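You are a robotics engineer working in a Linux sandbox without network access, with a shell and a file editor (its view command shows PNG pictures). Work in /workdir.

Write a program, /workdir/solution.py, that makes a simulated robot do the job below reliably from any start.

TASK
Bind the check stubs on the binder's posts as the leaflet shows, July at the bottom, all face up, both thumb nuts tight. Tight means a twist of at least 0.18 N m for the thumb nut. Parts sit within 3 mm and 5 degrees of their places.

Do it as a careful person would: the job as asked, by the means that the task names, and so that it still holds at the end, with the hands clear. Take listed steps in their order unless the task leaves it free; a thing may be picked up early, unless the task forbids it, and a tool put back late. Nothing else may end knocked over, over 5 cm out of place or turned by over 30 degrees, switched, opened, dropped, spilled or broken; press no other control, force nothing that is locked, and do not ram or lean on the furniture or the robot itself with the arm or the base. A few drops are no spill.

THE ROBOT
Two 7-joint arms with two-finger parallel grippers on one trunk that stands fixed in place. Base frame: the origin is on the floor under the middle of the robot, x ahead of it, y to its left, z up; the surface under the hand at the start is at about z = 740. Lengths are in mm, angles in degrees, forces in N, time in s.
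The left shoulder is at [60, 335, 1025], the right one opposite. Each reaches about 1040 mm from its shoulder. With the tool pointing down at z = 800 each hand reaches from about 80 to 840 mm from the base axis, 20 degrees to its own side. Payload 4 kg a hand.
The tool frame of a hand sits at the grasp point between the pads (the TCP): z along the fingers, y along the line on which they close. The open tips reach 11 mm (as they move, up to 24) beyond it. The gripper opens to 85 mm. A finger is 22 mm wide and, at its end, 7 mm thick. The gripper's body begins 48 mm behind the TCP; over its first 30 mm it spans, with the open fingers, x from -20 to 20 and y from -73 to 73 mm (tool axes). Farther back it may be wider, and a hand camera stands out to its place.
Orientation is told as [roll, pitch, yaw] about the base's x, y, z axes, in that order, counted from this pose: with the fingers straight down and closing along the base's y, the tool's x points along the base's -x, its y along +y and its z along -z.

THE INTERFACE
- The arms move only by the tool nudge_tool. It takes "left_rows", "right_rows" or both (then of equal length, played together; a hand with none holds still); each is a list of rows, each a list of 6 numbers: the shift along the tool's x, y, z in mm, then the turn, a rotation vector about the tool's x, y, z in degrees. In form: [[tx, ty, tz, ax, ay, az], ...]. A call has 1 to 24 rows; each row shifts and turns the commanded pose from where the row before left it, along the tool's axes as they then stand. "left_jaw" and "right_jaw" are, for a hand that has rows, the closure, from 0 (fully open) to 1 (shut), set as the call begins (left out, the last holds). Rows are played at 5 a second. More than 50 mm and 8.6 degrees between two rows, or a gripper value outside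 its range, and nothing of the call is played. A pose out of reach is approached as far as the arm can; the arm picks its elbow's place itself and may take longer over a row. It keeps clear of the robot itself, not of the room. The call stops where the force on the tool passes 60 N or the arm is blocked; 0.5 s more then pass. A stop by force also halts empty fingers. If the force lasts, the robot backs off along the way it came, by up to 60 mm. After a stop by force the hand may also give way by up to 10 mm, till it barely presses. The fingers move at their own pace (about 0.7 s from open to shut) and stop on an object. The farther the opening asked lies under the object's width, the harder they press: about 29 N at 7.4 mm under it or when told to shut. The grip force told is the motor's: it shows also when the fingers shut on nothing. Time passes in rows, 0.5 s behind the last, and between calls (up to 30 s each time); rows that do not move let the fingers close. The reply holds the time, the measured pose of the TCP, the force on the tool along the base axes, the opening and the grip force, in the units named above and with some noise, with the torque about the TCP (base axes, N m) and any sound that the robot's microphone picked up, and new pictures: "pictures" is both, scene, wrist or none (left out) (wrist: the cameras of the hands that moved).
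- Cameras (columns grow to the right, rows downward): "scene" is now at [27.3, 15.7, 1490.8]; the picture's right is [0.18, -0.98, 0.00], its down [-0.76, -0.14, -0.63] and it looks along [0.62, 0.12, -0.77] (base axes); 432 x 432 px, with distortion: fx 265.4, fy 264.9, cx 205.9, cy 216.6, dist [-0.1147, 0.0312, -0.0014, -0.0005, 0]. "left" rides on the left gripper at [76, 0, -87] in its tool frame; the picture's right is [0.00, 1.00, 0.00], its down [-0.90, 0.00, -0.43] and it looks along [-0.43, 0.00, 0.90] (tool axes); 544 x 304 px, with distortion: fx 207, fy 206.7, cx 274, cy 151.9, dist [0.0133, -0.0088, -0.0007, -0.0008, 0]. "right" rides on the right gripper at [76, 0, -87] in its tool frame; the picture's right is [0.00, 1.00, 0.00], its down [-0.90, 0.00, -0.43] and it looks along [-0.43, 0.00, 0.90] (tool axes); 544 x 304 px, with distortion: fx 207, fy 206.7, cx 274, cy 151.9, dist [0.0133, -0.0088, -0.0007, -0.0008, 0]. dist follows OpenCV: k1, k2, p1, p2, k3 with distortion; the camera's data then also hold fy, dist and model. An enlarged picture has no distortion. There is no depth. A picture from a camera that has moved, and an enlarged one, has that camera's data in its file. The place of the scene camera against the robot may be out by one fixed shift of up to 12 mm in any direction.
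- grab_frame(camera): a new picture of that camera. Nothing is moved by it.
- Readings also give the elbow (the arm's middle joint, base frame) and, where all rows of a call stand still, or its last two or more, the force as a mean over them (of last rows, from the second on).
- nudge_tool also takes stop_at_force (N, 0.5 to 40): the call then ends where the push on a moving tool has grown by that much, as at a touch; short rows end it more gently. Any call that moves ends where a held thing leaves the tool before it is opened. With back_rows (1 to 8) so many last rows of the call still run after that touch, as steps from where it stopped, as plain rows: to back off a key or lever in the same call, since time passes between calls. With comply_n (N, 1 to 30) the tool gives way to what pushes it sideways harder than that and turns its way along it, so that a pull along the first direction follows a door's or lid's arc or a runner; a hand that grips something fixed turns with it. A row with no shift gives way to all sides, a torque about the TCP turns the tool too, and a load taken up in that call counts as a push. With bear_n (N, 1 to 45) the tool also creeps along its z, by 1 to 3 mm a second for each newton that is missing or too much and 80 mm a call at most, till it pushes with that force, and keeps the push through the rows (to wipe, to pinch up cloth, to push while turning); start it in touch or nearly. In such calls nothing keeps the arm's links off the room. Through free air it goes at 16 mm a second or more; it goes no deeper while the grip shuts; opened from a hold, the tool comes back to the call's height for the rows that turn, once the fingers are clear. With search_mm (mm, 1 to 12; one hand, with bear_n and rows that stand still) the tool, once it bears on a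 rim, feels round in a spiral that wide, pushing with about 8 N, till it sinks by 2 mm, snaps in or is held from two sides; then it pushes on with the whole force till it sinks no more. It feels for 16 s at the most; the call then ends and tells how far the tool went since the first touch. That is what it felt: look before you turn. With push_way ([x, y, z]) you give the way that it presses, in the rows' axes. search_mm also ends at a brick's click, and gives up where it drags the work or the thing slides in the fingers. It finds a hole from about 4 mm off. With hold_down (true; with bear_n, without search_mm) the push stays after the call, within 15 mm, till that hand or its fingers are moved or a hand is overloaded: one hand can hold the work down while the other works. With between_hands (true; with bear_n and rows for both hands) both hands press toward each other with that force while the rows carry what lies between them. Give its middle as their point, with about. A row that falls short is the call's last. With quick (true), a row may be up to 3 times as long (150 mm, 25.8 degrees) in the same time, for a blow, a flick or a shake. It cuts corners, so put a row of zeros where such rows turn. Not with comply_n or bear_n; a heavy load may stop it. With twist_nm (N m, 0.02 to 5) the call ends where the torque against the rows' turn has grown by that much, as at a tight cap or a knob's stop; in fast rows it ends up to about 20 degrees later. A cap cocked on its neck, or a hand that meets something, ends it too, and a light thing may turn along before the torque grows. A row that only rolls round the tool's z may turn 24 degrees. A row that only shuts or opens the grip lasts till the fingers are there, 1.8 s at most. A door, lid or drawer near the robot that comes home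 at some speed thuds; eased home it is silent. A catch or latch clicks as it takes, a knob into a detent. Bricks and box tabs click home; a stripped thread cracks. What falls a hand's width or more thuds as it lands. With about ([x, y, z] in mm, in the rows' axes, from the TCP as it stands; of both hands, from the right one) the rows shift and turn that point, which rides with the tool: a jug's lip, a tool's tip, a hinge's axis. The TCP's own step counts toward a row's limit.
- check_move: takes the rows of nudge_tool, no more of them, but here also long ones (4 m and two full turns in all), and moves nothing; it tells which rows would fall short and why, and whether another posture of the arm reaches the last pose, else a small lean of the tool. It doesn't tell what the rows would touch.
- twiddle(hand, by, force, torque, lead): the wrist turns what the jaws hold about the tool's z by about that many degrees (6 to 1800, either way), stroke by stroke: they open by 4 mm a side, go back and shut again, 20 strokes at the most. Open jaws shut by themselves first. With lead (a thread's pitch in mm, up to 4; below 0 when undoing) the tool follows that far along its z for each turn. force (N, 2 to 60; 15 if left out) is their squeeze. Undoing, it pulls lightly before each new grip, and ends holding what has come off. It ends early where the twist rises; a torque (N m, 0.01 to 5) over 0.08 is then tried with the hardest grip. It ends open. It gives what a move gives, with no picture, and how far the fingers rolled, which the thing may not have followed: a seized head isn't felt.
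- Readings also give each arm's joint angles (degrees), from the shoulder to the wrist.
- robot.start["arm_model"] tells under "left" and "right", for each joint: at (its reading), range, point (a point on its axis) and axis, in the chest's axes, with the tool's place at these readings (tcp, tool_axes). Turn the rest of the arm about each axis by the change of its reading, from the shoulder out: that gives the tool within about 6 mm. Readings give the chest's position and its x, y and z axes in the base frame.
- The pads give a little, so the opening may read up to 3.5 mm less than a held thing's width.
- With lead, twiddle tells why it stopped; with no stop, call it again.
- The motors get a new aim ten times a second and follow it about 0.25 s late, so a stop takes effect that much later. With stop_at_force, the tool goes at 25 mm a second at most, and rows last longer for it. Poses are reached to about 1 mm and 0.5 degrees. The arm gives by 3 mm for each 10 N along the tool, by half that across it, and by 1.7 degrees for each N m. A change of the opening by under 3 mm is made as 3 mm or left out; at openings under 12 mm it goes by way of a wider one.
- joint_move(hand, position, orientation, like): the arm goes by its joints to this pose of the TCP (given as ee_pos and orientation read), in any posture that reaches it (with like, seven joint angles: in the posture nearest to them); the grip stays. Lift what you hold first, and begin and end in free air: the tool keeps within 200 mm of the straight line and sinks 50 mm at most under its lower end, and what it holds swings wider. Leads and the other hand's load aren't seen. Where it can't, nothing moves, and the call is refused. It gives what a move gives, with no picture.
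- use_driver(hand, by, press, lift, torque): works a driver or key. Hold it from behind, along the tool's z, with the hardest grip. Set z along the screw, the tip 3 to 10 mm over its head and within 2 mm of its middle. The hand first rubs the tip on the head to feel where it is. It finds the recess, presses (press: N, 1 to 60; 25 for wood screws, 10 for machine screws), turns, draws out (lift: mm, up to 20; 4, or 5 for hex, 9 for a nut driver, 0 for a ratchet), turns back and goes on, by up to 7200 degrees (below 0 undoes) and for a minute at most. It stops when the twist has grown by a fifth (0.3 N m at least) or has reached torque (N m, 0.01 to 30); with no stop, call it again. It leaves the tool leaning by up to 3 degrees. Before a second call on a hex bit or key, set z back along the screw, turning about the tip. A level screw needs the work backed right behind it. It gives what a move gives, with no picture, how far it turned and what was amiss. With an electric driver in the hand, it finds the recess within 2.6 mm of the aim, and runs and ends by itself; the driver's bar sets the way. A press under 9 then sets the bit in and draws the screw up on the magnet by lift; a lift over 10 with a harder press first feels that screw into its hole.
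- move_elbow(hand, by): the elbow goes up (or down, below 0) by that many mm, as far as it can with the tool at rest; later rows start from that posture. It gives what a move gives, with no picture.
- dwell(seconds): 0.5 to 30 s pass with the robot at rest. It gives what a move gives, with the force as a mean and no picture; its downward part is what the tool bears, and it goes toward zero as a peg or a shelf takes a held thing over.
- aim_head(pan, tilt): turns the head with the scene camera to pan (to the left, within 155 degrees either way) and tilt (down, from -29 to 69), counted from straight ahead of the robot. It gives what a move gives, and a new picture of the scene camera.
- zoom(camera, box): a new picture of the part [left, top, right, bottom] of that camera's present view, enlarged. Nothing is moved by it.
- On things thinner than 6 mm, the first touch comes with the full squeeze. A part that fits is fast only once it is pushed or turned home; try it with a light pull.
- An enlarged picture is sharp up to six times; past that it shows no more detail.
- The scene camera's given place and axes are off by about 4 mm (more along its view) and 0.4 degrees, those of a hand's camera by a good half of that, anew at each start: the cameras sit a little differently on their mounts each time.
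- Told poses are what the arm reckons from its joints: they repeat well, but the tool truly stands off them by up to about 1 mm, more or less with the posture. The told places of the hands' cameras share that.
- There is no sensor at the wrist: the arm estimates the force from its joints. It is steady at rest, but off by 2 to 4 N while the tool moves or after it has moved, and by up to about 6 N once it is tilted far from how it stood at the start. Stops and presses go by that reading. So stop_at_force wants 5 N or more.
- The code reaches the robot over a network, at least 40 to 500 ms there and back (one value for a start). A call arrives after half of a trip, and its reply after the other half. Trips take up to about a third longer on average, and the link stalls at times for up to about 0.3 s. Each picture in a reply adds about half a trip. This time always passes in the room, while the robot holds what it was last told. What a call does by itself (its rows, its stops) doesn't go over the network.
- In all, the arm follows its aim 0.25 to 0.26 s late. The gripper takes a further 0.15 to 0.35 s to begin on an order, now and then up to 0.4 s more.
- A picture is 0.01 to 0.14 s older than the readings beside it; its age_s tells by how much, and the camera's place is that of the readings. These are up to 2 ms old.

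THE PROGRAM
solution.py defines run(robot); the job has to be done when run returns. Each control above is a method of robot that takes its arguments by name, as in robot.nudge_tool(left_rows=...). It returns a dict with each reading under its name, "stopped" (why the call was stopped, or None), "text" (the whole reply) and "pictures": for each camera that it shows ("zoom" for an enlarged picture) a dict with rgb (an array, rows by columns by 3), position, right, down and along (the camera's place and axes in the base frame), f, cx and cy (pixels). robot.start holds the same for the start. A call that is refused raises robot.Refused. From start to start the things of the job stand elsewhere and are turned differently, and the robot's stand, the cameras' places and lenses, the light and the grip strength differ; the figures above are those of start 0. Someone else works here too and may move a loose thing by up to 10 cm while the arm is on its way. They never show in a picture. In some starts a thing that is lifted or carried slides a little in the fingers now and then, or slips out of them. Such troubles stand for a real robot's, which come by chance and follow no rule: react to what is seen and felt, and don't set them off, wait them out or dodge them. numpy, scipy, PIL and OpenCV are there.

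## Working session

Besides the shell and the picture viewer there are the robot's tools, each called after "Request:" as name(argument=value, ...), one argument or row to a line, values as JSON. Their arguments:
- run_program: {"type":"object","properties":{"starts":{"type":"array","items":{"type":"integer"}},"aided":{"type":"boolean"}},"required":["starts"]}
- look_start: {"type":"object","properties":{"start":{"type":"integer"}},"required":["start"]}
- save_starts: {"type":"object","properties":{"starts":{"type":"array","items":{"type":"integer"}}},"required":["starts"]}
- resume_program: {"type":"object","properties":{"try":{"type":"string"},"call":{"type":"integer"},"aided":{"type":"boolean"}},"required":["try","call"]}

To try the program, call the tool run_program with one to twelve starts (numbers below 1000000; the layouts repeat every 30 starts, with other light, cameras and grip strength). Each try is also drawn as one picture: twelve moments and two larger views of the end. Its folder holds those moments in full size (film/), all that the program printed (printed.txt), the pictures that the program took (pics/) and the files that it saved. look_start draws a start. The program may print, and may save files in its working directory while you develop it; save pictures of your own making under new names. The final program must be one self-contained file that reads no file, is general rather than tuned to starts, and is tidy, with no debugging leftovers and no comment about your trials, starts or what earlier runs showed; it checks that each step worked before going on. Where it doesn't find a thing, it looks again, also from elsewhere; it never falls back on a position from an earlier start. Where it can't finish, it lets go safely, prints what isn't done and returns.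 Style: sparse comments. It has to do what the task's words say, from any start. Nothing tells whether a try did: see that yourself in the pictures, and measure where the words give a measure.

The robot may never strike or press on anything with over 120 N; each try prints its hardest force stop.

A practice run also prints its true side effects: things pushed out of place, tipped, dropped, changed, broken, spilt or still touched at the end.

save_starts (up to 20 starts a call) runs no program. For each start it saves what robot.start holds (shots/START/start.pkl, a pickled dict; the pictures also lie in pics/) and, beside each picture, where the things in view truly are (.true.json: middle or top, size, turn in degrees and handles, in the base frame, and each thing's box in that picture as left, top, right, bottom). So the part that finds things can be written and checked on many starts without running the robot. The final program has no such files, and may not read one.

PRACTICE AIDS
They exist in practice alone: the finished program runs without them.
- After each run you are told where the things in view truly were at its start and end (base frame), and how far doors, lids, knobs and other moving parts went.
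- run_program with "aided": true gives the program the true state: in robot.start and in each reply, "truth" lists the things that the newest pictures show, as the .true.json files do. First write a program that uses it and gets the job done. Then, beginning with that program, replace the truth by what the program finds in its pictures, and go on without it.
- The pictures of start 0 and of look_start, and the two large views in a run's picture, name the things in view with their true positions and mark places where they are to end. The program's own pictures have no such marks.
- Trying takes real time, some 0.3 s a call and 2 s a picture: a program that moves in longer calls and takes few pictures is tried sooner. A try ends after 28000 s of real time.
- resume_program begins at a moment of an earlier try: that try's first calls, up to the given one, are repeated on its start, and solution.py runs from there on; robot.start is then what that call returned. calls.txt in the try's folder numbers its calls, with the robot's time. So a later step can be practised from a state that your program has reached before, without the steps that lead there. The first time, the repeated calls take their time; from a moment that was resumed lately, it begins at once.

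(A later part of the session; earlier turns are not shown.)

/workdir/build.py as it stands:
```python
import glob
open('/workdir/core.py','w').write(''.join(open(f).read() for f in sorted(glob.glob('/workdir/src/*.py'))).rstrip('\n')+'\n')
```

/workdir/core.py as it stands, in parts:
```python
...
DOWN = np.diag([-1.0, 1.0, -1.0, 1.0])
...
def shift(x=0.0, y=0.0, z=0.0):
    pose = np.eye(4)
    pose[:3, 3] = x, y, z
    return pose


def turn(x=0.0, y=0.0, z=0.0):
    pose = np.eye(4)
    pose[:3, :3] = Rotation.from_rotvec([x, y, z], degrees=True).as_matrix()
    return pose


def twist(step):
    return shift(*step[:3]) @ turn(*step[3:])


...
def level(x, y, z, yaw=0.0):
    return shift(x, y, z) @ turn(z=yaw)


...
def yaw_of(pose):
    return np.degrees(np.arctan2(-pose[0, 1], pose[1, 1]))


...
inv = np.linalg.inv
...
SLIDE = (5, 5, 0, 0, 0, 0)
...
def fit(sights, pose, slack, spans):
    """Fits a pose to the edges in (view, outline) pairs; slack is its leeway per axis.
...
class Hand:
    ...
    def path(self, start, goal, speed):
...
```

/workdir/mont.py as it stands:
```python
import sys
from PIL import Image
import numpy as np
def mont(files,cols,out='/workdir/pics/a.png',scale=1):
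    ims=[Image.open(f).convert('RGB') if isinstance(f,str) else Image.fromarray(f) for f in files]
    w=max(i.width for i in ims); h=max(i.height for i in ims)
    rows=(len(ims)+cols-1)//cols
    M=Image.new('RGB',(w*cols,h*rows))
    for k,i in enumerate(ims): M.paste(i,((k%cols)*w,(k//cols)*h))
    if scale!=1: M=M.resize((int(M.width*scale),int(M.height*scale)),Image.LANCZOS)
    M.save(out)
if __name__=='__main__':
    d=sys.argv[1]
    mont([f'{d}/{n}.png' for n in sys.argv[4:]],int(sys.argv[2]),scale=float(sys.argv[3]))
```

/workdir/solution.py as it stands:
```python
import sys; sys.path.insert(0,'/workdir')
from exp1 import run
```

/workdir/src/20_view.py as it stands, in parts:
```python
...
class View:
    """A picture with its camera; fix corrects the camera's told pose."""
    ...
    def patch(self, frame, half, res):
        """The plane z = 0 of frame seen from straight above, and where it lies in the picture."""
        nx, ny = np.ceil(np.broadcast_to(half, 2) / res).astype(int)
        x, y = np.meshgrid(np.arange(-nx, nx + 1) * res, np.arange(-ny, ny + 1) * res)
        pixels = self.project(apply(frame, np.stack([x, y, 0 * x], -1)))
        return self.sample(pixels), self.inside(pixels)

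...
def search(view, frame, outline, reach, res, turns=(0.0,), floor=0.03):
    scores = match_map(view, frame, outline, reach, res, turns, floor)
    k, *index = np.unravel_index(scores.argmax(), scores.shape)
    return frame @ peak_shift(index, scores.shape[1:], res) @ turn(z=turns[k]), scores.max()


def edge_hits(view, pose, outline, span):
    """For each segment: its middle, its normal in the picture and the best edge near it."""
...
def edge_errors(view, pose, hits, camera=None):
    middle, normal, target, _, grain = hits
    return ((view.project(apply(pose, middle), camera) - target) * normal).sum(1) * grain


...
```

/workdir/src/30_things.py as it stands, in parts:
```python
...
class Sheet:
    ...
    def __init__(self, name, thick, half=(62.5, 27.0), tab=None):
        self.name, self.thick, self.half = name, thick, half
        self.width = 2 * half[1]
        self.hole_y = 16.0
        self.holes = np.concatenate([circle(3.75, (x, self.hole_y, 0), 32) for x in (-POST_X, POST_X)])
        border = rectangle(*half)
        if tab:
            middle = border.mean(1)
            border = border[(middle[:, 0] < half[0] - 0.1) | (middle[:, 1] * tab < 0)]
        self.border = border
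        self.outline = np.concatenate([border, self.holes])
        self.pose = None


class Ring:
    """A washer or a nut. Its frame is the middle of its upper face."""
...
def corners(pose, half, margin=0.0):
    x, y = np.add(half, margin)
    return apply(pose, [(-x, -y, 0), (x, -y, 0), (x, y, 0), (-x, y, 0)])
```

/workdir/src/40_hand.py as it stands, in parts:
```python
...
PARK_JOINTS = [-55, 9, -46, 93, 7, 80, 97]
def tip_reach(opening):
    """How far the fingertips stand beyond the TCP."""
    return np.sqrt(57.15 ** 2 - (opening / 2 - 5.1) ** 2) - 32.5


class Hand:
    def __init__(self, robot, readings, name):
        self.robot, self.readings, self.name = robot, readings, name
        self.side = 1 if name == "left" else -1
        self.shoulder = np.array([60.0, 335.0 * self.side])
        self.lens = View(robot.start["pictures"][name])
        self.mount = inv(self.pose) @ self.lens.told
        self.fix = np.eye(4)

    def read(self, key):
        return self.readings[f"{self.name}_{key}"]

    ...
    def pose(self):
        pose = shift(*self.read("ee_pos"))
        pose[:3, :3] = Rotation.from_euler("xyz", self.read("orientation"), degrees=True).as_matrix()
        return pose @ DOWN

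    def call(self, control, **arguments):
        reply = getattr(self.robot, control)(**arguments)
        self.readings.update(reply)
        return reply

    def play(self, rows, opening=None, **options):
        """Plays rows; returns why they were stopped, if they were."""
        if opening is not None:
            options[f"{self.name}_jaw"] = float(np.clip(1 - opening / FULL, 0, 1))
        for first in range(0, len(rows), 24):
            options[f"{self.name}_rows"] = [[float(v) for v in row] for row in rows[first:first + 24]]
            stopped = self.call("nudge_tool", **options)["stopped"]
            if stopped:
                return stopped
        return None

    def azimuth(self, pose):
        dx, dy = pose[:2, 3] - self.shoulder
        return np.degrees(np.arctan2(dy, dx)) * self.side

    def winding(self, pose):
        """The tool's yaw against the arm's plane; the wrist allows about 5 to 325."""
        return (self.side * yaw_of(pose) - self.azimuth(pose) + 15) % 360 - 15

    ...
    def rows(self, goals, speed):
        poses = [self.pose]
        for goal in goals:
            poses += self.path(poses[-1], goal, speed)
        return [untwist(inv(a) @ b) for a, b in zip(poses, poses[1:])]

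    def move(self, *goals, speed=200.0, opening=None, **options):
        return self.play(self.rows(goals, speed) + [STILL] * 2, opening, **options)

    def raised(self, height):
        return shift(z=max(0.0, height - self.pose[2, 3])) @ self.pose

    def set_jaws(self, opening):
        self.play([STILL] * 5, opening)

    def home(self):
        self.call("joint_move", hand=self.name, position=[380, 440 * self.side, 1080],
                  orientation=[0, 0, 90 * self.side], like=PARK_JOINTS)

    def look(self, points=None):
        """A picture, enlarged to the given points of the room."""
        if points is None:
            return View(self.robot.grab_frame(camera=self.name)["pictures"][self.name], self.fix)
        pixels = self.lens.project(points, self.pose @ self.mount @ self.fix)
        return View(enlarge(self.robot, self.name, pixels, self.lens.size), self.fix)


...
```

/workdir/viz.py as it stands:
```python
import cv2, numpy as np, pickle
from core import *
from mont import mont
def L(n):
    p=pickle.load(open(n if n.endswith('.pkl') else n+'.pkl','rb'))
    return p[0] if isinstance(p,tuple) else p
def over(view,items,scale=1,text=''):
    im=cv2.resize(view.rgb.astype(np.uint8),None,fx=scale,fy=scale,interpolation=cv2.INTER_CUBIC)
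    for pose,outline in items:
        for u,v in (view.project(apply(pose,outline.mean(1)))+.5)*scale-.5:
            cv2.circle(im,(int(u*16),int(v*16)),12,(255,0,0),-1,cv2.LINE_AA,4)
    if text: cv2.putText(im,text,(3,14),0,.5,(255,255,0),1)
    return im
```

```bash
cd /workdir; head -88 runs/008_start2/printed.txt | cut -c1-200
```

```text
   tips q [0.74, 0.89] span 79.01 [527.05  81.01 840.  ] -145.01
   tips q [0.81, 0.84] span 79.25 [528.61  83.39 840.  ] -144.91
   tips q [0.95, 0.92] span 79.02 [526.63  84.46 840.  ] -144.95
   tips q [0.91, 0.92] span 79.14 [528.4   83.09 840.  ] -145.04
calib [0.61, 1.12, -1.18, 0.08, 0.36, 0.09, 526.81, 82.76, -144.95] max 0.21088181520457683
  true mount [ 76.     0.44 -87.04]
t=38.9 touch 85 model 750.7: [387.5, 83.1, 751.0] [0.1, 0.0, 90.0] F [0.7, 1.1, 1.0] M [-0.12, 0.01, 0.08] o 85.2 0.1 J7 20.2 stopped in row 19 (left hand): the force on the tool changed by as much as
t=46.5 touch 54 model 760.3: [387.0, 82.3, 760.3] [0.1, 0.0, 90.0] F [0.0, -0.8, 3.6] M [0.19, 0.02, 0.04] o 54.3 0.0 J7 21.3 stopped in row 13 (left hand): the force on the tool changed by as much as
t=53.4 touch 21 model 764.4: [387.2, 82.5, 764.2] [0.1, 0.0, 89.9] F [0.6, -0.9, 0.4] M [0.27, 0.1, -0.07] o 21.3 0.0 J7 22.1 stopped in row 10 (left hand): the force on the tool changed by as much as
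   tips q [0.79, 0.92] span 78.88 [527.62  85.76 840.  ] -144.96
   tips q [0.97, 0.79] span 79.4 [530.11  82.   840.  ] -145.0
   tips q [0.9, 0.92] span 78.88 [526.68  79.46 840.  ] -145.06
   tips q [0.97, 0.86] span 78.99 [530.2   82.24 840.  ] -144.99
calib [-2.89, 1.4, -1.27, 0.14, -0.05, 0.04, 527.11, 82.67, -145.05] max 0.12281992465078423
  true mount [ 74.39  -3.3  -88.24]
july flip 0 [492.62, -246.01, 762.76, -0.42, -0.13, -88.76] 0.89 0.89
t=91.2 down: [492.3, -245.6, 775.5] [0.4, 0.1, -88.5] F [-1.2, -0.4, 3.2] M [0.11, -0.19, 0.14] o 72.3 0.0 J7 49.1 
t=93.6 shut: [492.4, -245.7, 775.6] [0.4, 0.1, -88.5] F [-1.1, -0.5, 3.3] M [0.15, -0.18, 0.14] o 54.0 24.0 J7 49.1 
t=97.5 view: [464.5, 113.5, 896.1] [0.4, -0.2, -144.6] F [-0.9, -1.3, -0.2] M [0.22, -0.18, -0.02] o 54.0 24.1 J7 -22.4 
   tips q [0.86, 0.86] span 79.78 [527.03  83.05 840.  ] -145.01
   held change [0.3, 0.29, -0.58, -0.24, 0.08, 0.06] 0.95
   err [0.08, -0.12, 1.93, 0.06, -0.41, -0.19]
t=104.5 enter: [518.1, 97.2, 856.3] [0.9, 0.1, -144.5] F [-1.9, -1.7, 0.0] M [0.2, -0.36, 0.21] o 54.0 24.0 J7 -18.4 
t=109.3 low: [517.9, 97.7, 772.1] [0.6, 0.2, -144.9] F [-0.9, -1.4, 1.5] M [0.22, -0.18, 0.1] o 54.0 23.7 J7 -19.8 
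august flip 0 [377.4, 448.55, 763.08, -0.04, -0.07, -92.12] 0.9 0.83
t=128.8 down: [377.8, 449.0, 775.5] [-0.2, 0.1, -92.0] F [-0.5, 0.5, 1.0] M [-0.07, -0.22, -0.08] o 72.3 0.1 J7 -67.0 
t=131.0 shut: [378.1, 449.1, 775.9] [0.1, 0.2, -92.0] F [0.0, 0.2, 0.9] M [-0.09, -0.14, -0.09] o 54.0 23.6 J7 -67.0 
t=134.8 view: [464.0, 112.7, 898.0] [0.5, -0.1, -144.7] F [-0.3, 0.0, 0.6] M [0.02, -0.14, -0.09] o 54.0 23.6 J7 -72.2 
   tips q [0.75, 0.87] span 79.84 [527.1   83.23 840.  ] -144.89
   held change [0.72, 0.31, -0.03, 2.1, 0.1, 0.13] 0.77
   err [-0.29, 0.27, 3.1, -0.2, -0.1, 0.1]
t=142.2 enter: [518.8, 96.3, 856.3] [-2.2, 0.1, -144.7] F [1.7, 0.9, 0.2] M [0.09, -0.06, -0.05] o 54.0 23.7 J7 -72.7 
t=143.9 low: [518.5, 95.7, 848.0] [-2.1, 0.1, -144.8] F [0.4, -0.5, 0.8] M [0.1, -0.05, -0.07] o 54.0 23.9 J7 -72.7 stopped in row 5 (left hand): the force on the tool changed by as much as was asked;
september flip 0 [402.58, -91.3, 762.7, -0.12, -0.33, -92.77] 0.86 0.92
t=159.6 down: [401.3, -91.1, 774.9] [-0.1, -0.2, -92.7] F [-1.5, -0.7, 1.8] M [0.15, -0.22, 0.12] o 72.0 0.0 J7 22.8 
t=162.0 shut: [402.0, -91.8, 775.2] [-0.1, 0.3, -92.7] F [-1.5, -1.2, 1.4] M [0.17, -0.16, 0.03] o 54.0 23.4 J7 23.3 
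t=165.4 view: [461.9, 114.3, 896.3] [0.0, 0.3, -144.6] F [-2.6, -3.8, 0.4] M [0.52, -0.4, 0.04] o 54.0 24.3 J7 -22.0 
   tips q [0.85, 0.84] span 79.78 [526.47  82.35 840.  ] -145.19
   held change [0.32, -0.23, -0.22, -0.37, -0.03, 0.01] 0.91
   err [0.25, -0.11, 3.08, -0.27, -0.03, 0.24]
t=172.9 enter: [516.5, 95.6, 855.3] [0.5, 0.1, -144.9] F [-0.5, -0.5, 0.3] M [0.14, -0.15, 0.15] o 54.0 24.2 J7 -17.2 
t=176.7 low: [517.4, 95.6, 798.1] [0.3, 0.4, -145.3] F [-3.3, -2.1, 8.7] M [0.11, -0.05, 0.23] o 54.0 24.4 J7 -19.0 
third flip 0 [462.88, 289.88, 752.96, 0.03, 0.59, -89.17] 0.76 0.97
t=196.9 down: [462.9, 290.3, 771.5] [-0.2, 0.3, -89.4] F [0.4, -1.1, 1.5] M [0.22, -0.09, 0.0] o 72.0 0.1 J7 -100.7 
t=199.5 shut: [463.0, 290.3, 771.7] [-0.2, 0.3, -89.4] F [0.5, -1.2, 1.6] M [0.23, -0.07, 0.0] o 54.0 19.3 J7 -100.7 
t=203.1 view: [462.7, 112.8, 893.7] [0.1, 0.5, -145.3] F [0.0, -1.3, 1.0] M [0.23, -0.03, -0.08] o 54.0 18.2 J7 -75.6 
   tips q [0.71, 0.87] span 79.87 [526.54  82.57 840.  ] -145.07
   held change [0.16, -0.3, -1.35, -0.44, 0.59, -0.01] 0.91
   err [0.12, 0.21, 2.96, -0.04, -0.31, -0.01]
t=210.5 enter: [517.8, 95.4, 853.9] [0.4, -0.1, -145.3] F [0.6, -1.7, 0.9] M [0.3, -0.04, -0.01] o 54.0 18.3 J7 -73.7 
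t=213.9 low: [518.3, 95.9, 802.7] [0.1, -0.6, -145.3] F [0.0, -0.6, 0.8] M [0.09, -0.1, 0.03] o 54.0 18.6 J7 -74.8 
october flip 0 [469.13, 444.59, 763.18, 0.11, -0.14, -91.17] 0.85 0.85
t=233.6 down: [469.1, 444.7, 776.0] [0.2, 0.1, -91.2] F [0.5, -0.8, 0.2] M [0.12, -0.07, 0.03] o 72.0 0.0 J7 -81.2 
t=236.0 shut: [469.2, 444.8, 776.3] [0.2, 0.1, -91.2] F [0.1, -0.8, 2.8] M [0.11, -0.08, 0.02] o 54.0 24.0 J7 -81.1 
t=239.8 view: [462.8, 112.5, 897.4] [0.0, -0.1, -145.3] F [-0.5, -0.2, 0.7] M [0.09, -0.16, -0.06] o 54.0 24.0 J7 -77.0 
   tips q [0.71, 0.84] span 79.89 [526.59  82.54 840.  ] -145.14
   held change [0.68, -0.25, 0.0, -0.25, 0.06, 0.22] 0.71
   err [0.36, -0.01, 3.0, 0.15, 0.06, 0.2]
t=247.3 enter: [518.4, 95.9, 856.5] [0.6, 0.1, -145.2] F [0.6, -1.4, -1.1] M [0.19, -0.13, -0.05] o 54.0 24.0 J7 -76.7 
t=250.7 low: [518.3, 96.5, 807.0] [0.6, 0.1, -145.8] F [-0.2, 0.5, 2.9] M [-0.08, -0.28, -0.06] o 54.0 23.6 J7 -77.5 
november flip 0 [400.59, -245.18, 762.83, -0.02, -0.47, -91.73] 0.88 0.92
t=266.4 down: [399.9, -245.3, 775.6] [0.0, 0.0, -91.8] F [-2.1, 0.0, 1.1] M [-0.01, -0.32, 0.02] o 72.0 0.1 J7 43.0 
t=268.8 shut: [399.9, -245.3, 775.0] [0.1, 0.0, -91.8] F [-0.7, -0.2, -0.2] M [0.09, -0.13, 0.05] o 54.0 23.9 J7 42.8 
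t=272.7 view: [463.8, 113.2, 896.5] [0.2, -0.2, -145.1] F [-1.5, -1.3, -0.4] M [0.19, -0.27, 0.03] o 54.0 23.9 J7 -21.1 
   tips q [0.84, 0.78] span 79.76 [526.47  82.43 840.  ] -145.19
   held change [-0.13, -0.16, -0.32, -0.48, 0.13, -0.11] 0.93
   err [-0.62, -0.04, 2.68, -0.18, -0.07, -0.24]
t=279.9 enter: [516.5, 96.4, 855.7] [0.6, 0.3, -144.9] F [-1.2, 0.2, 1.3] M [-0.12, -0.19, 0.11] o 54.0 24.0 J7 -16.4 
t=282.7 low: [517.1, 95.9, 816.9] [0.8, -0.3, -144.9] F [-0.7, -1.2, 3.6] M [0.24, -0.26, 0.09] o 54.0 24.3 J7 -17.5 
december flip 0 [370.87, 294.38, 763.07, 0.27, -0.35, -95.19] 0.88 0.88
t=301.9 down: [371.3, 294.7, 775.7] [0.1, 0.0, -95.1] F [-0.5, -0.7, 0.7] M [0.14, -0.19, -0.17] o 72.0 0.2 J7 -113.3 
t=304.1 shut: [371.5, 294.7, 776.0] [0.1, 0.0, -95.6] F [-0.3, -0.6, 0.8] M [0.11, -0.18, -0.14] o 54.0 23.8 J7 -113.0 
t=306.1 view: [391.8, 255.0, 897.6] [0.2, 0.1, -106.2] F [-1.0, 0.6, 1.9] M [-0.04, -0.31, -0.14] o 48.0 0.0 J7 -99.4 stopped in row 6 (left hand): the held thing left the tool; the commanded pose is 
   tips q [0.91, 0.38] span 77.36 [527.61  84.32 840.  ] -145.51
   held change [-0.44, -0.82, 0.8, 1.39, 0.61, 0.2] 0.22
   err [-0.22, -0.16, 2.74, -0.12, -0.17, 0.11]
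t=315.1 enter: [520.1, 96.6, 855.5] [-1.4, -0.8, -146.0] F [-0.8, 0.4, 0.8] M [-0.09, -0.27, -0.09] o 48.0 0.1 J7 -80.8 
t=317.5 low: [518.9, 95.6, 827.0] [-1.2, -0.4, -146.0] F [0.8, -0.6, 0.7] M [0.06, -0.04, -0.06] o 48.0 0.0 J7 -82.2 
fourth flip 0 [494.42, -92.73, 753.6, -0.01, 0.29, -88.69] 0.93 0.98
t=333.7 down: [494.6, -92.5, 770.7] [0.0, 0.0, -88.5] F [-1.1, 0.4, 2.2] M [-0.08, -0.13, 0.0] o 72.0 0.0 J7 40.6 
t=336.1 shut: [494.7, -92.4, 770.8] [0.0, 0.0, -88.5] F [-1.2, 0.3, 2.4] M [-0.07, -0.16, 0.0] o 54.0 19.0 J7 40.6 
t=339.7 view: [464.9, 115.1, 891.9] [0.1, -0.2, -145.3] F [-3.1, 0.3, 1.0] M [-0.13, -0.5, 0.05] o 54.0 19.5 J7 -19.4 
   tips q [0.9, 0.85] span 79.72 [526.5   82.49 840.  ] -145.19
   held change [-0.64, 0.9, -0.31, -0.49, 0.01, 0.01] 0.98
   err [-0.13, 0.55, 2.29, -0.19, -0.29, 0.12]
t=347.1 enter: [516.8, 96.0, 851.5] [0.5, 0.1, -144.9] F [-2.4, -0.8, 1.3] M [0.07, -0.45, 0.14] o 51.3 0.1 J7 -14.5 
t=349.1 low: [516.9, 96.3, 836.2] [0.5, 0.1, -144.9] F [-1.6, -1.2, 2.2] M [0.21, -0.26, 0.11] o 51.3 0.0 J7 -14.6 
binder cover flip 0 [561.06, 439.96, 755.05, 0.25, 0.15, -92.17] 0.75 0.99
```

```bash
cd /workdir; ls runs/008_start2/*held.png; python3 -c "
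import glob
from mont import mont
f=sorted(glob.glob('runs/008_start2/*held.png'))
t=sorted(glob.glob('runs/008_start2/*tip.png'))
mont([f[0],f[1],f[3],f[4],f[7],f[8],t[-2],t[-1],t[-4]],3,scale=1.15)"
```

```text
runs/008_start2/v020_july_held.png
runs/008_start2/v024_august_held.png
runs/008_start2/v028_september_held.png
runs/008_start2/v032_third_held.png
runs/008_start2/v036_october_held.png
runs/008_start2/v040_november_held.png
runs/008_start2/v044_december_held.png
runs/008_start2/v048_fourth_held.png
runs/008_start2/v052_binder cover_held.png
```

View /workdir/pics/a.png

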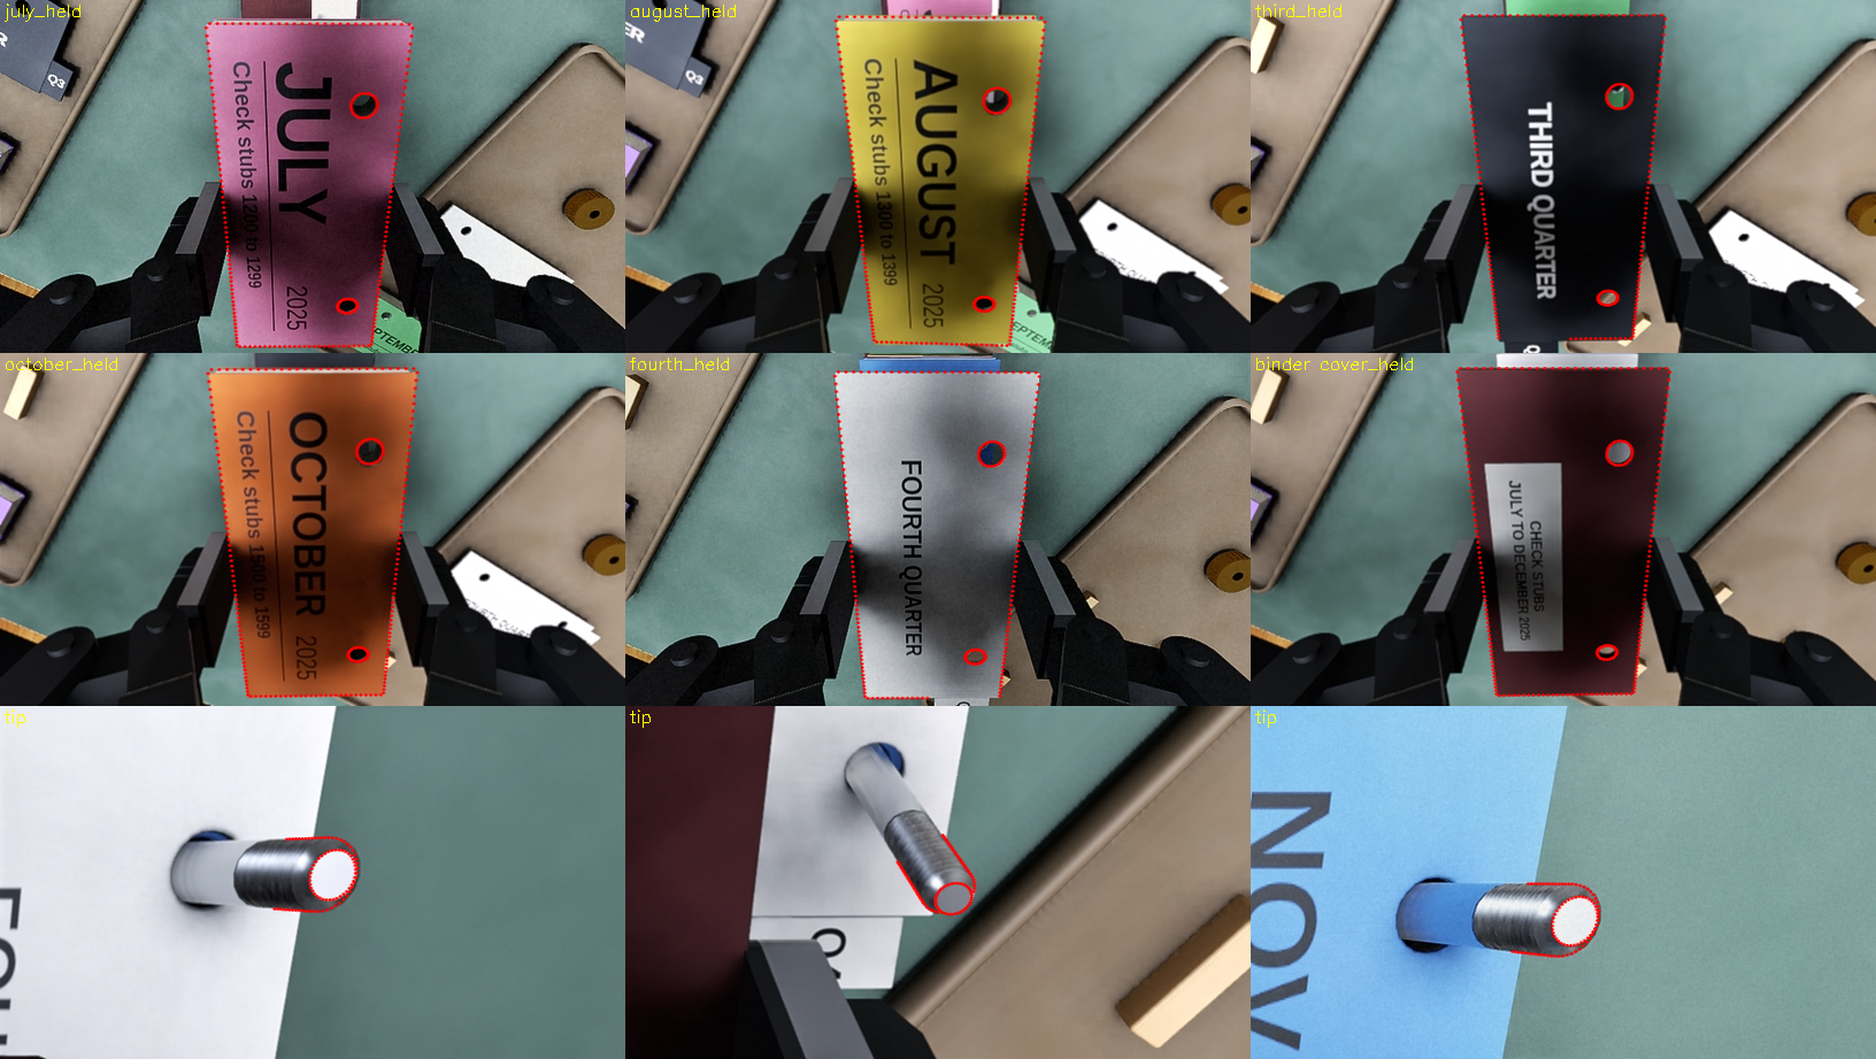

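```bash
cd /workdir; cat > t2.py <<'E'
from viz import *
import glob
from exp1 import sheets,u
S={s.name:s for s in sheets()}
for f in sorted(glob.glob('runs/008_start2/*held.pkl')):
    pic,fix,(P,)=pickle.load(open(f,'rb')); v=View(pic,fix); s=S[f.split('_')[2]]
    if 'dec' in f: continue
    P0=level(*P[:3,3],yaw_of(P))
    m=s.border.mean(1)
    long=s.border[np.abs(m[:,1])>s.half[1]-.1]
    Q,q=fit([(v,np.concatenate([long,s.holes]))],P0,(3,3,3,0,2,2),(1.5,.8,.5,.3,.3))
    out=[]
    for sel in (m[:,1]>s.half[1]-.1,m[:,1]<-s.half[1]+.1,m[:,0]<-s.half[0]+.1,m[:,0]>s.half[0]-.1):
        o=s.border[sel]; h=edge_hits(v,Q,o,1.2); e=edge_errors(v,Q,h); k=len(e)//3
        out.append((round(np.median(e[:k]),2).item(),round(np.median(e[-k:]),2).item()))
    hs=[]
    for o in (s.holes[:32],s.holes[32:]):
        Hh,qq=fit([(v,o)],Q,SLIDE,(.5,.3,.3)); e=edge_errors(v,Hh,edge_hits(v,Hh,o,.4)); hs.append((u(inv(Q)@Hh)[:2],round(np.median(e),2).item()))
    print(s.name[:4],u(inv(P0)@Q),round(q,2),out,hs)
E
python3 t2.py; python3 - <<'E'
import sys; sys.path.insert(0,'/workdir')
from viz import *
import glob
ims=[]
for f in ['v023_tip','v021_august','v033_october','v017_july']:
    pic,fix,(P,)=pickle.load(open('/workdir/runs/008_start2/'+f+'.pkl','rb')); v=View(pic,fix)
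    if 'tip' in f: continue
    ims.append(v.patch(P,(68,32),0.15)[0].clip(0,255).astype(np.uint8)[::-1])
pic,fix,(P,)=pickle.load(open('/workdir/runs/008_start2/v024_august_held.pkl','rb')); ims.append(View(pic,fix).patch(P,(68,32),0.15)[0].clip(0,255).astype(np.uint8)[::-1])
mont(ims,2,scale=.8)
E
```

```text
july [-0.25, -0.05, 0.01, 0.0, 0.32, 0.0] 0.93 [(-0.04, 0.0), (0.02, -0.01), (-0.3, -0.07), (0.26, -0.04)] [([-0.04, 0.03], 0.05), ([0.05, 0.05], 0.04)]
augu [0.98, 0.17, -0.24, -0.0, 0.58, -0.09] 0.94 [(-0.14, 0.02), (0.01, -0.08), (0.07, 0.08), (-0.12, -0.17)] [([-0.13, -0.07], 0.03), ([0.08, 0.06], 0.01)]
sept [-0.01, -0.02, -0.03, -0.0, 0.05, 0.01] 0.91 [(0.06, 0.08), (0.02, 0.06), (0.0, 0.0), (0.24, 0.04)] [([0.0, -0.02], 0.05), ([-0.0, -0.03], -0.03)]
thir [-0.1, -0.03, 0.01, 0.0, 0.71, -0.01] 0.95 [(-0.02, 0.02), (-0.01, 0.01), (-0.07, -0.11), (0.86, 0.54)] [([-0.05, -0.07], 0.01), ([0.07, 0.05], -0.09)]
octo [0.92, -0.16, -0.39, -0.0, 0.72, -0.16] 0.93 [(-0.11, 0.03), (0.02, -0.06), (-0.07, -0.05), (0.4, 0.03)] [([-0.05, 0.02], -0.02), ([0.39, 0.08], 0.01)]
nove [-0.14, -0.06, -0.02, 0.0, 0.13, -0.0] 0.92 [(0.0, 0.01), (0.02, 0.01), (-0.14, -0.19), (0.32, -0.08)] [([-0.02, 0.02], 0.04), ([0.04, 0.06], 0.0)]
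four [-0.19, -0.04, 0.04, -0.0, 0.18, -0.01] 0.97 [(-0.01, 0.02), (0.01, -0.03), (-0.18, -0.3), (0.18, 0.15)] [([-0.07, -0.08], -0.05), ([0.07, -0.08], 0.06)]
bind [0.33, -0.01, -0.31, -0.0, 0.52, 0.09] 0.89 [(-0.03, 0.02), (0.0, -0.01), (0.42, 0.46), (0.77, 0.49)] [([-0.04, -0.12], 0.08), ([0.08, -0.03], 0.16)]
```

View /workdir/pics/a.png

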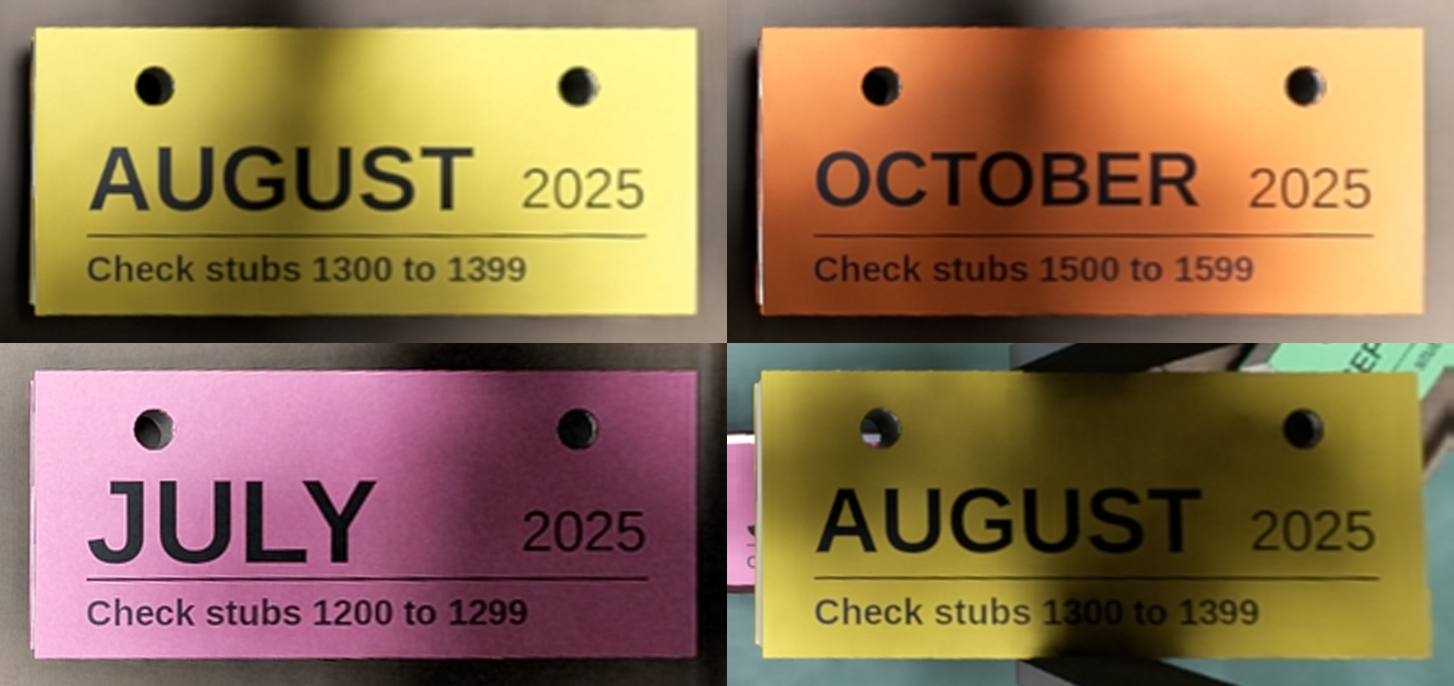

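```bash
cd /workdir
python3 - <<'E'
s=open('src/40_hand.py').read()
s=s.replace('''        self.fix = np.eye(4)

''','''        self.fix = np.eye(4)
        self.aim = self.pose

''')
s=s.replace('''            options[f"{self.name}_rows"] = [[float(v) for v in row] for row in rows[first:first + 24]]
            stopped = self.call("nudge_tool", **options)["stopped"]
            if stopped:
                return stopped
''','''            batch = [[float(v) for v in row] for row in rows[first:first + 24]]
            stopped = self.call("nudge_tool", **{f"{self.name}_rows": batch}, **options)["stopped"]
            for row in batch:
                self.aim = self.aim @ twist(row)
            if stopped:
                self.aim = self.pose
                return stopped
''')
s=s.replace("poses = [self.pose]","poses = [self.aim]")
s=s.replace("return shift(z=max(0.0, height - self.pose[2, 3])) @ self.pose","return shift(z=max(0.0, height - self.aim[2, 3])) @ self.aim")
s=s.replace('''like=PARK_JOINTS)
''','''like=PARK_JOINTS)
        self.aim = level(380, 440 * self.side, 1080, 90 * self.side) @ DOWN
''')
open('src/40_hand.py','w').write(s)
s=open('src/30_things.py').read()
s=s.replace('''        self.outline = np.concatenate([border, self.holes])
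''','''        self.outline = np.concatenate([border, self.holes])
        self.flanks = np.concatenate([border[np.abs(border.mean(1)[:, 1]) > half[1] - 0.1], self.holes])
''')
open('src/30_things.py','w').write(s)
E
python3 build.py
cat > exp2.py <<'E'
from exp1 import *
def res(h): return u(inv(h.aim)@h.pose)
def pr(h,t):
    print(f"t={h.readings['t']} {t}:",h.read('ee_pos'),'res',res(h),'F',h.read('force'),'o',h.read('opening'),h.read('gripper_force'),(h.readings['stopped'] or '')[:70])
def place(h,s,B,hold,seat,top):
    I=shift(z=s.thick+4)@B@seat@inv(hold)
    V=shift(z=30)@I@shift(-35); V=shift(*(B[:3,1]*-45))@V
    if h.move(h.raised(V[2,3]),V): pr(h,'lost'); return False,B
    pr(h,'view')
    B,_=tips(h,B,6)
    goal=B@seat@shift(z=s.thick)
    h.move(shift(z=12)@goal@inv(hold),speed=100); pr(h,'hover')
    ring=isinstance(s,Ring); o=s.outline if ring else s.flanks
    P=h.pose@hold; v=h.look(corners(P,s.half,4)); P,q=fit([(v,o)],P,(3,3,3,2 if ring else 0,2,0 if ring else 2),(3,1.5,.8,.5,.3,.3)); keep(v,s.name+'_held',[(P,o)])
    print('   held change',u(inv(h.pose@hold)@P),round(q,2)); hold=inv(h.pose)@level(*P[:3,3],yaw_of(P))
    h.move(shift(z=3)@goal@inv(hold),speed=50); pr(h,'near')
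    h.move(shift(z=-6)@goal@inv(hold),speed=10,stop_at_force=8); pr(h,'enter')
    if s.name=='nut': return True,B
    if not h.readings['stopped']:
        h.move(shift(z=top-840+(1 if s.thick>5 else 3))@goal@inv(hold),speed=25,stop_at_force=12); pr(h,'low')
    h.set_jaws(s.width+12)
    h.move(h.raised(900))
    return True,B
def run(robot):
    rd=dict(robot.start); H={n:Hand(robot,rd,n) for n in ('left','right')}
    T=robot.start['truth']
    def tr(n): return [t for t in T if t['name'].startswith(n)]
    for h in H.values(): h.home(); pr(h,'home')
    b=tr('binder back')[0]; B=level(*b['centre'][:2],840,b['yaw'])@shift(0,16)
    for h in H.values():
        B=calib(h,B); park(h)
    top=747.5
    for s in sheets():
      for attempt in range(3):
        t=tr(s.name)[0]; P=level(*t['centre'][:2],752+s.thick,t['yaw'])@shift(-6 if s.thick==2 else 0)
        h=H['left' if t['centre'][1]>B[1,3] else 'right']
        flip=min((0,180),key=lambda f:abs(h.winding(B@turn(z=f)@DOWN)-165))
        G=turn(z=flip)@DOWN@shift(z=-(tip_reach(s.width)-(8 if s.thick>5 else s.thick+2.5)))
        h.move(h.raised(900),shift(z=120)@P@G,shift(z=45)@P@G,opening=72)
        v=h.look(corners(P,s.half,8)); P,sc=search(v,P,s.outline,8,0.6,np.arange(-4,5,1.)); P,q=fit([(v,s.outline)],P,(5,5,2,1,1,5),(1.5,.8,.5,.4)); keep(v,s.name,[(P,s.outline)])
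        print(s.name,'flip',flip,u(P),round(float(sc),2),round(q,2))
        P=level(*P[:2,3],752+s.thick,yaw_of(P))
        h.move(P@G,speed=25,stop_at_force=8)
        h.set_jaws(s.width-(8 if s.thick>5 else 4)); pr(h,'shut')
        ok,B=place(h,s,B,inv(h.pose)@P,shift(0,-16),top)
        if ok: break
        T=robot.grab_frame(camera='scene')['truth']+T; print('  lost at',tr(s.name)[0])
      top+=s.thick; park(h)
    for k,(s,n,hn,x) in enumerate(((Ring('washer',10.5,6,3.35),'post washer','left',-40),(Ring('washer',10.5,6,3.35),'post washer','left',40),(Ring('nut',13,14,3.3),'thumb nut','right',-40))):
        t=tr(n)[k%2]; h=H[hn]; P=level(*t['centre'][:2],t['foot_top_z'][1],0)
        G=DOWN@shift(z=-(tip_reach(s.width)-(s.thick-1.5)))
        h.move(h.raised(900),shift(z=120)@P@G,shift(z=30)@P@G,opening=s.width+14)
        v=h.look(corners(P,s.half,8)); P,sc=search(v,P,s.outline,8,0.3); P,q=fit([(v,s.outline)],P,(5,5,2,0,0,0),(1.5,.8,.5,.4)); keep(v,s.name,[(P,s.outline)])
        print(s.name,u(P),round(float(sc),2),round(q,2))
        P=level(*P[:2,3],t['foot_top_z'][1],0)
        h.move(P@G,speed=25,stop_at_force=8); pr(h,'down')
        h.set_jaws(s.width-8); pr(h,'shut')
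        ok,B=place(h,s,B,inv(h.pose)@P,shift(x)@turn(z=h.side*(h.azimuth(B)+165)-yaw_of(B)),top)
        if k<2: park(h)
    pickle.dump((B,{n:(h.mount,h.fix,h.aim) for n,h in H.items()}),open('state.pkl','wb'))
E
echo "import sys; sys.path.insert(0,'/workdir')
from exp2 import run" > solution.py
```

```text
(no output)
```

Request:
run_program(
  starts=[0],
  aided=true,
)

```text
start 0: the program ran to its end; ended at 382 s after 204 calls; force stops 0; side effects: stub nut is still touched; picture: runs/009_start0/film.png
truly, at the start (base frame, mm): binder back middle [516.0, 87.0, 790.0], turned -113.0 degrees; july stub bundle middle [473.0, -256.0, 757.0], turned -84.0 degrees; august stub bundle middle [368.0, 445.0, 757.0], turned -91.0 degrees; september stub bundle middle [371.0, -108.0, 757.0], turned -88.0 degrees; third quarter divider middle [457.0, 283.0, 753.0], turned -88.0 degrees; october stub bundle middle [460.0, 443.0, 757.0], turned -90.0 degrees; november stub bundle middle [381.0, -262.0, 757.0], turned -87.0 degrees; december stub bundle middle [365.0, 291.0, 757.0], turned -94.0 degrees; fourth quarter divider middle [464.0, -108.0, 753.0], turned -84.0 degrees; binder cover middle [552.0, 441.0, 754.0], turned -91.0 degrees; post washer middle [555.0, 354.0, 747.0], turned 99.0 degrees; post washer middle [591.0, 381.0, 747.0], turned -2.0 degrees; thumb nut middle [556.0, -117.0, 751.0], turned 94.0 degrees; thumb nut middle [559.0, -239.0, 751.0], turned -163.0 degrees; right stub tray middle [468.0, -182.0, 746.0], turned -86.0 degrees; left stub tray middle [458.0, 363.0, 746.0], turned -91.0 degrees
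truly, at the end (base frame, mm): binder back middle [516.0, 88.0, 790.0], turned -113.0 degrees; july stub bundle middle [517.0, 88.0, 753.0], turned -113.0 degrees; august stub bundle middle [516.0, 88.0, 764.0], turned -113.0 degrees; september stub bundle middle [515.0, 88.0, 775.0], turned -113.0 degrees; third quarter divider middle [514.0, 82.0, 782.0], turned -113.0 degrees; october stub bundle middle [515.0, 87.0, 788.0], turned -113.0 degrees; november stub bundle middle [517.0, 88.0, 799.0], turned -113.0 degrees; december stub bundle middle [516.0, 87.0, 810.0], turned -113.0 degrees; fourth quarter divider middle [514.0, 82.0, 817.0], turned -113.0 degrees; binder cover middle [516.0, 87.0, 820.0], turned -113.0 degrees; post washer middle [546.0, 119.0, 825.0], turned -124.0 degrees; post washer middle [592.0, 380.0, 747.0], turned -7.0 degrees; thumb nut middle [548.0, 118.0, 847.0], turned -29.0 degrees; thumb nut middle [559.0, -239.0, 751.0], turned -163.0 degrees; binder leaflet middle [771.0, 78.0, 873.0], turned -85.0 degrees; left stub tray middle [458.0, 363.0, 746.0], turned -91.0 degrees
.3, -0.02] F [1.8, -0.6, 1.1] o 20.7 28.7 
   tips q [0.82, 0.86] span 79.84 [529.37  80.84 840.  ] -113.1
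t=319.1 hover: [545.3, 117.1, 879.4] res [0.25, -0.76, -0.2, -0.1, -0.3, -0.12] F [0.2, -0.6, 1.8] o 20.7 28.7 
   held change [1.23, 1.46, 0.65, -0.05, -0.06, 0.0] 0.96
t=320.7 near: [547.0, 118.0, 870.1] res [-0.47, -1.08, -0.57, -0.1, -0.7, -0.13] F [-0.2, -1.0, 2.0] o 20.7 29.1 
t=322.8 enter: [547.6, 117.2, 860.7] res [0.51, -0.91, -0.16, -0.1, -0.7, -0.13] F [-2.2, -0.5, 1.3] o 20.7 28.7 
t=324.5 low: [547.1, 117.3, 850.8] res [0.08, -0.63, -1.76, -0.1, -0.6, -0.13] F [-1.5, -1.3, 3.2] o 20.7 28.9 
washer [589.92, 380.2, 751.06, 0.0, 0.0, 0.0] 0.95 1.0
t=338.2 down: [588.9, 381.4, 771.5] res [1.02, 1.2, -1.61, -0.3, 0.6, -0.1] F [1.1, 0.0, 1.9] o 33.5 0.1 
t=340.1 shut: [589.4, 380.9, 774.3] res [0.0, -0.0, 0.0, 0.0, 0.0, 0.0] F [0.7, 0.2, 1.6] o 12.9 0.0 stopped in row 3 (left hand): the held thing left the tool; the comman
t=345.6 view: [447.2, 84.3, 904.3] res [0.73, 0.08, -0.24, -0.1, -0.3, -0.04] F [-1.1, -0.1, 1.1] o 12.9 0.1 
   tips q [0.92, 0.64] span 79.97 [529.52  80.97 840.  ] -113.04
t=348.3 hover: [514.3, 43.3, 883.0] res [0.39, -0.37, -0.7, -0.1, -0.3, 0.12] F [-0.6, 0.8, 2.0] o 12.9 0.0 
   held change [0.08, -0.01, 1.12, 0.02, 0.44, 0.0] 0.43
t=350.2 near: [514.0, 43.4, 872.3] res [-0.1, -0.2, -0.13, -0.0, -0.0, 0.12] F [0.7, 0.9, 2.4] o 12.9 0.0 
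t=352.4 enter: [513.8, 43.2, 863.1] res [-0.11, 0.08, 0.07, -0.0, -0.0, 0.12] F [0.6, 0.6, 2.9] o 12.9 0.0 
t=354.1 low: [514.2, 42.9, 852.3] res [0.39, 0.03, -0.63, -0.0, -0.0, 0.12] F [0.7, 0.4, 2.7] o 12.9 0.1 
nut [557.16, -117.68, 757.99, 0.0, 0.0, 0.0] 0.88 1.0
t=368.6 down: [557.7, -118.7, 769.2] res [-0.54, -1.02, 0.4, 0.3, -0.2, 0.2] F [1.3, 1.9, 1.0] o 40.6 0.0 
t=370.9 shut: [557.8, -118.7, 769.4] res [-0.64, -1.02, 0.2, 0.3, -0.2, 0.2] F [1.5, 1.9, 0.2] o 26.1 27.9 
t=375.9 view: [484.5, 105.8, 899.2] res [0.33, 1.39, 0.31, 0.0, 0.0, 0.34] F [1.6, 0.1, -1.1] o 26.1 27.8 
   tips q [1.0, 0.92] span 79.91 [531.3   79.99 840.  ] -112.68
t=378.5 hover: [547.4, 115.1, 876.3] res [-0.48, 2.58, 1.09, -0.2, 0.1, 0.2] F [2.1, 2.2, -1.2] o 26.1 28.1 
   held change [-0.2, -0.36, 0.43, -0.41, 0.69, 0.0] 0.93
t=380.2 near: [547.2, 115.7, 867.4] res [0.13, 1.76, 0.57, 0.0, 0.1, 0.2] F [1.4, 2.2, 0.0] o 26.1 28.5 
t=382.2 enter: [547.1, 115.3, 865.0] res [0.0, 0.0, 0.0, -0.0, -0.0, 0.0] F [-0.7, 0.6, 1.2] o 26.1 28.2 stopped in row 6 (right hand): the force on the tool changed by as muc
```

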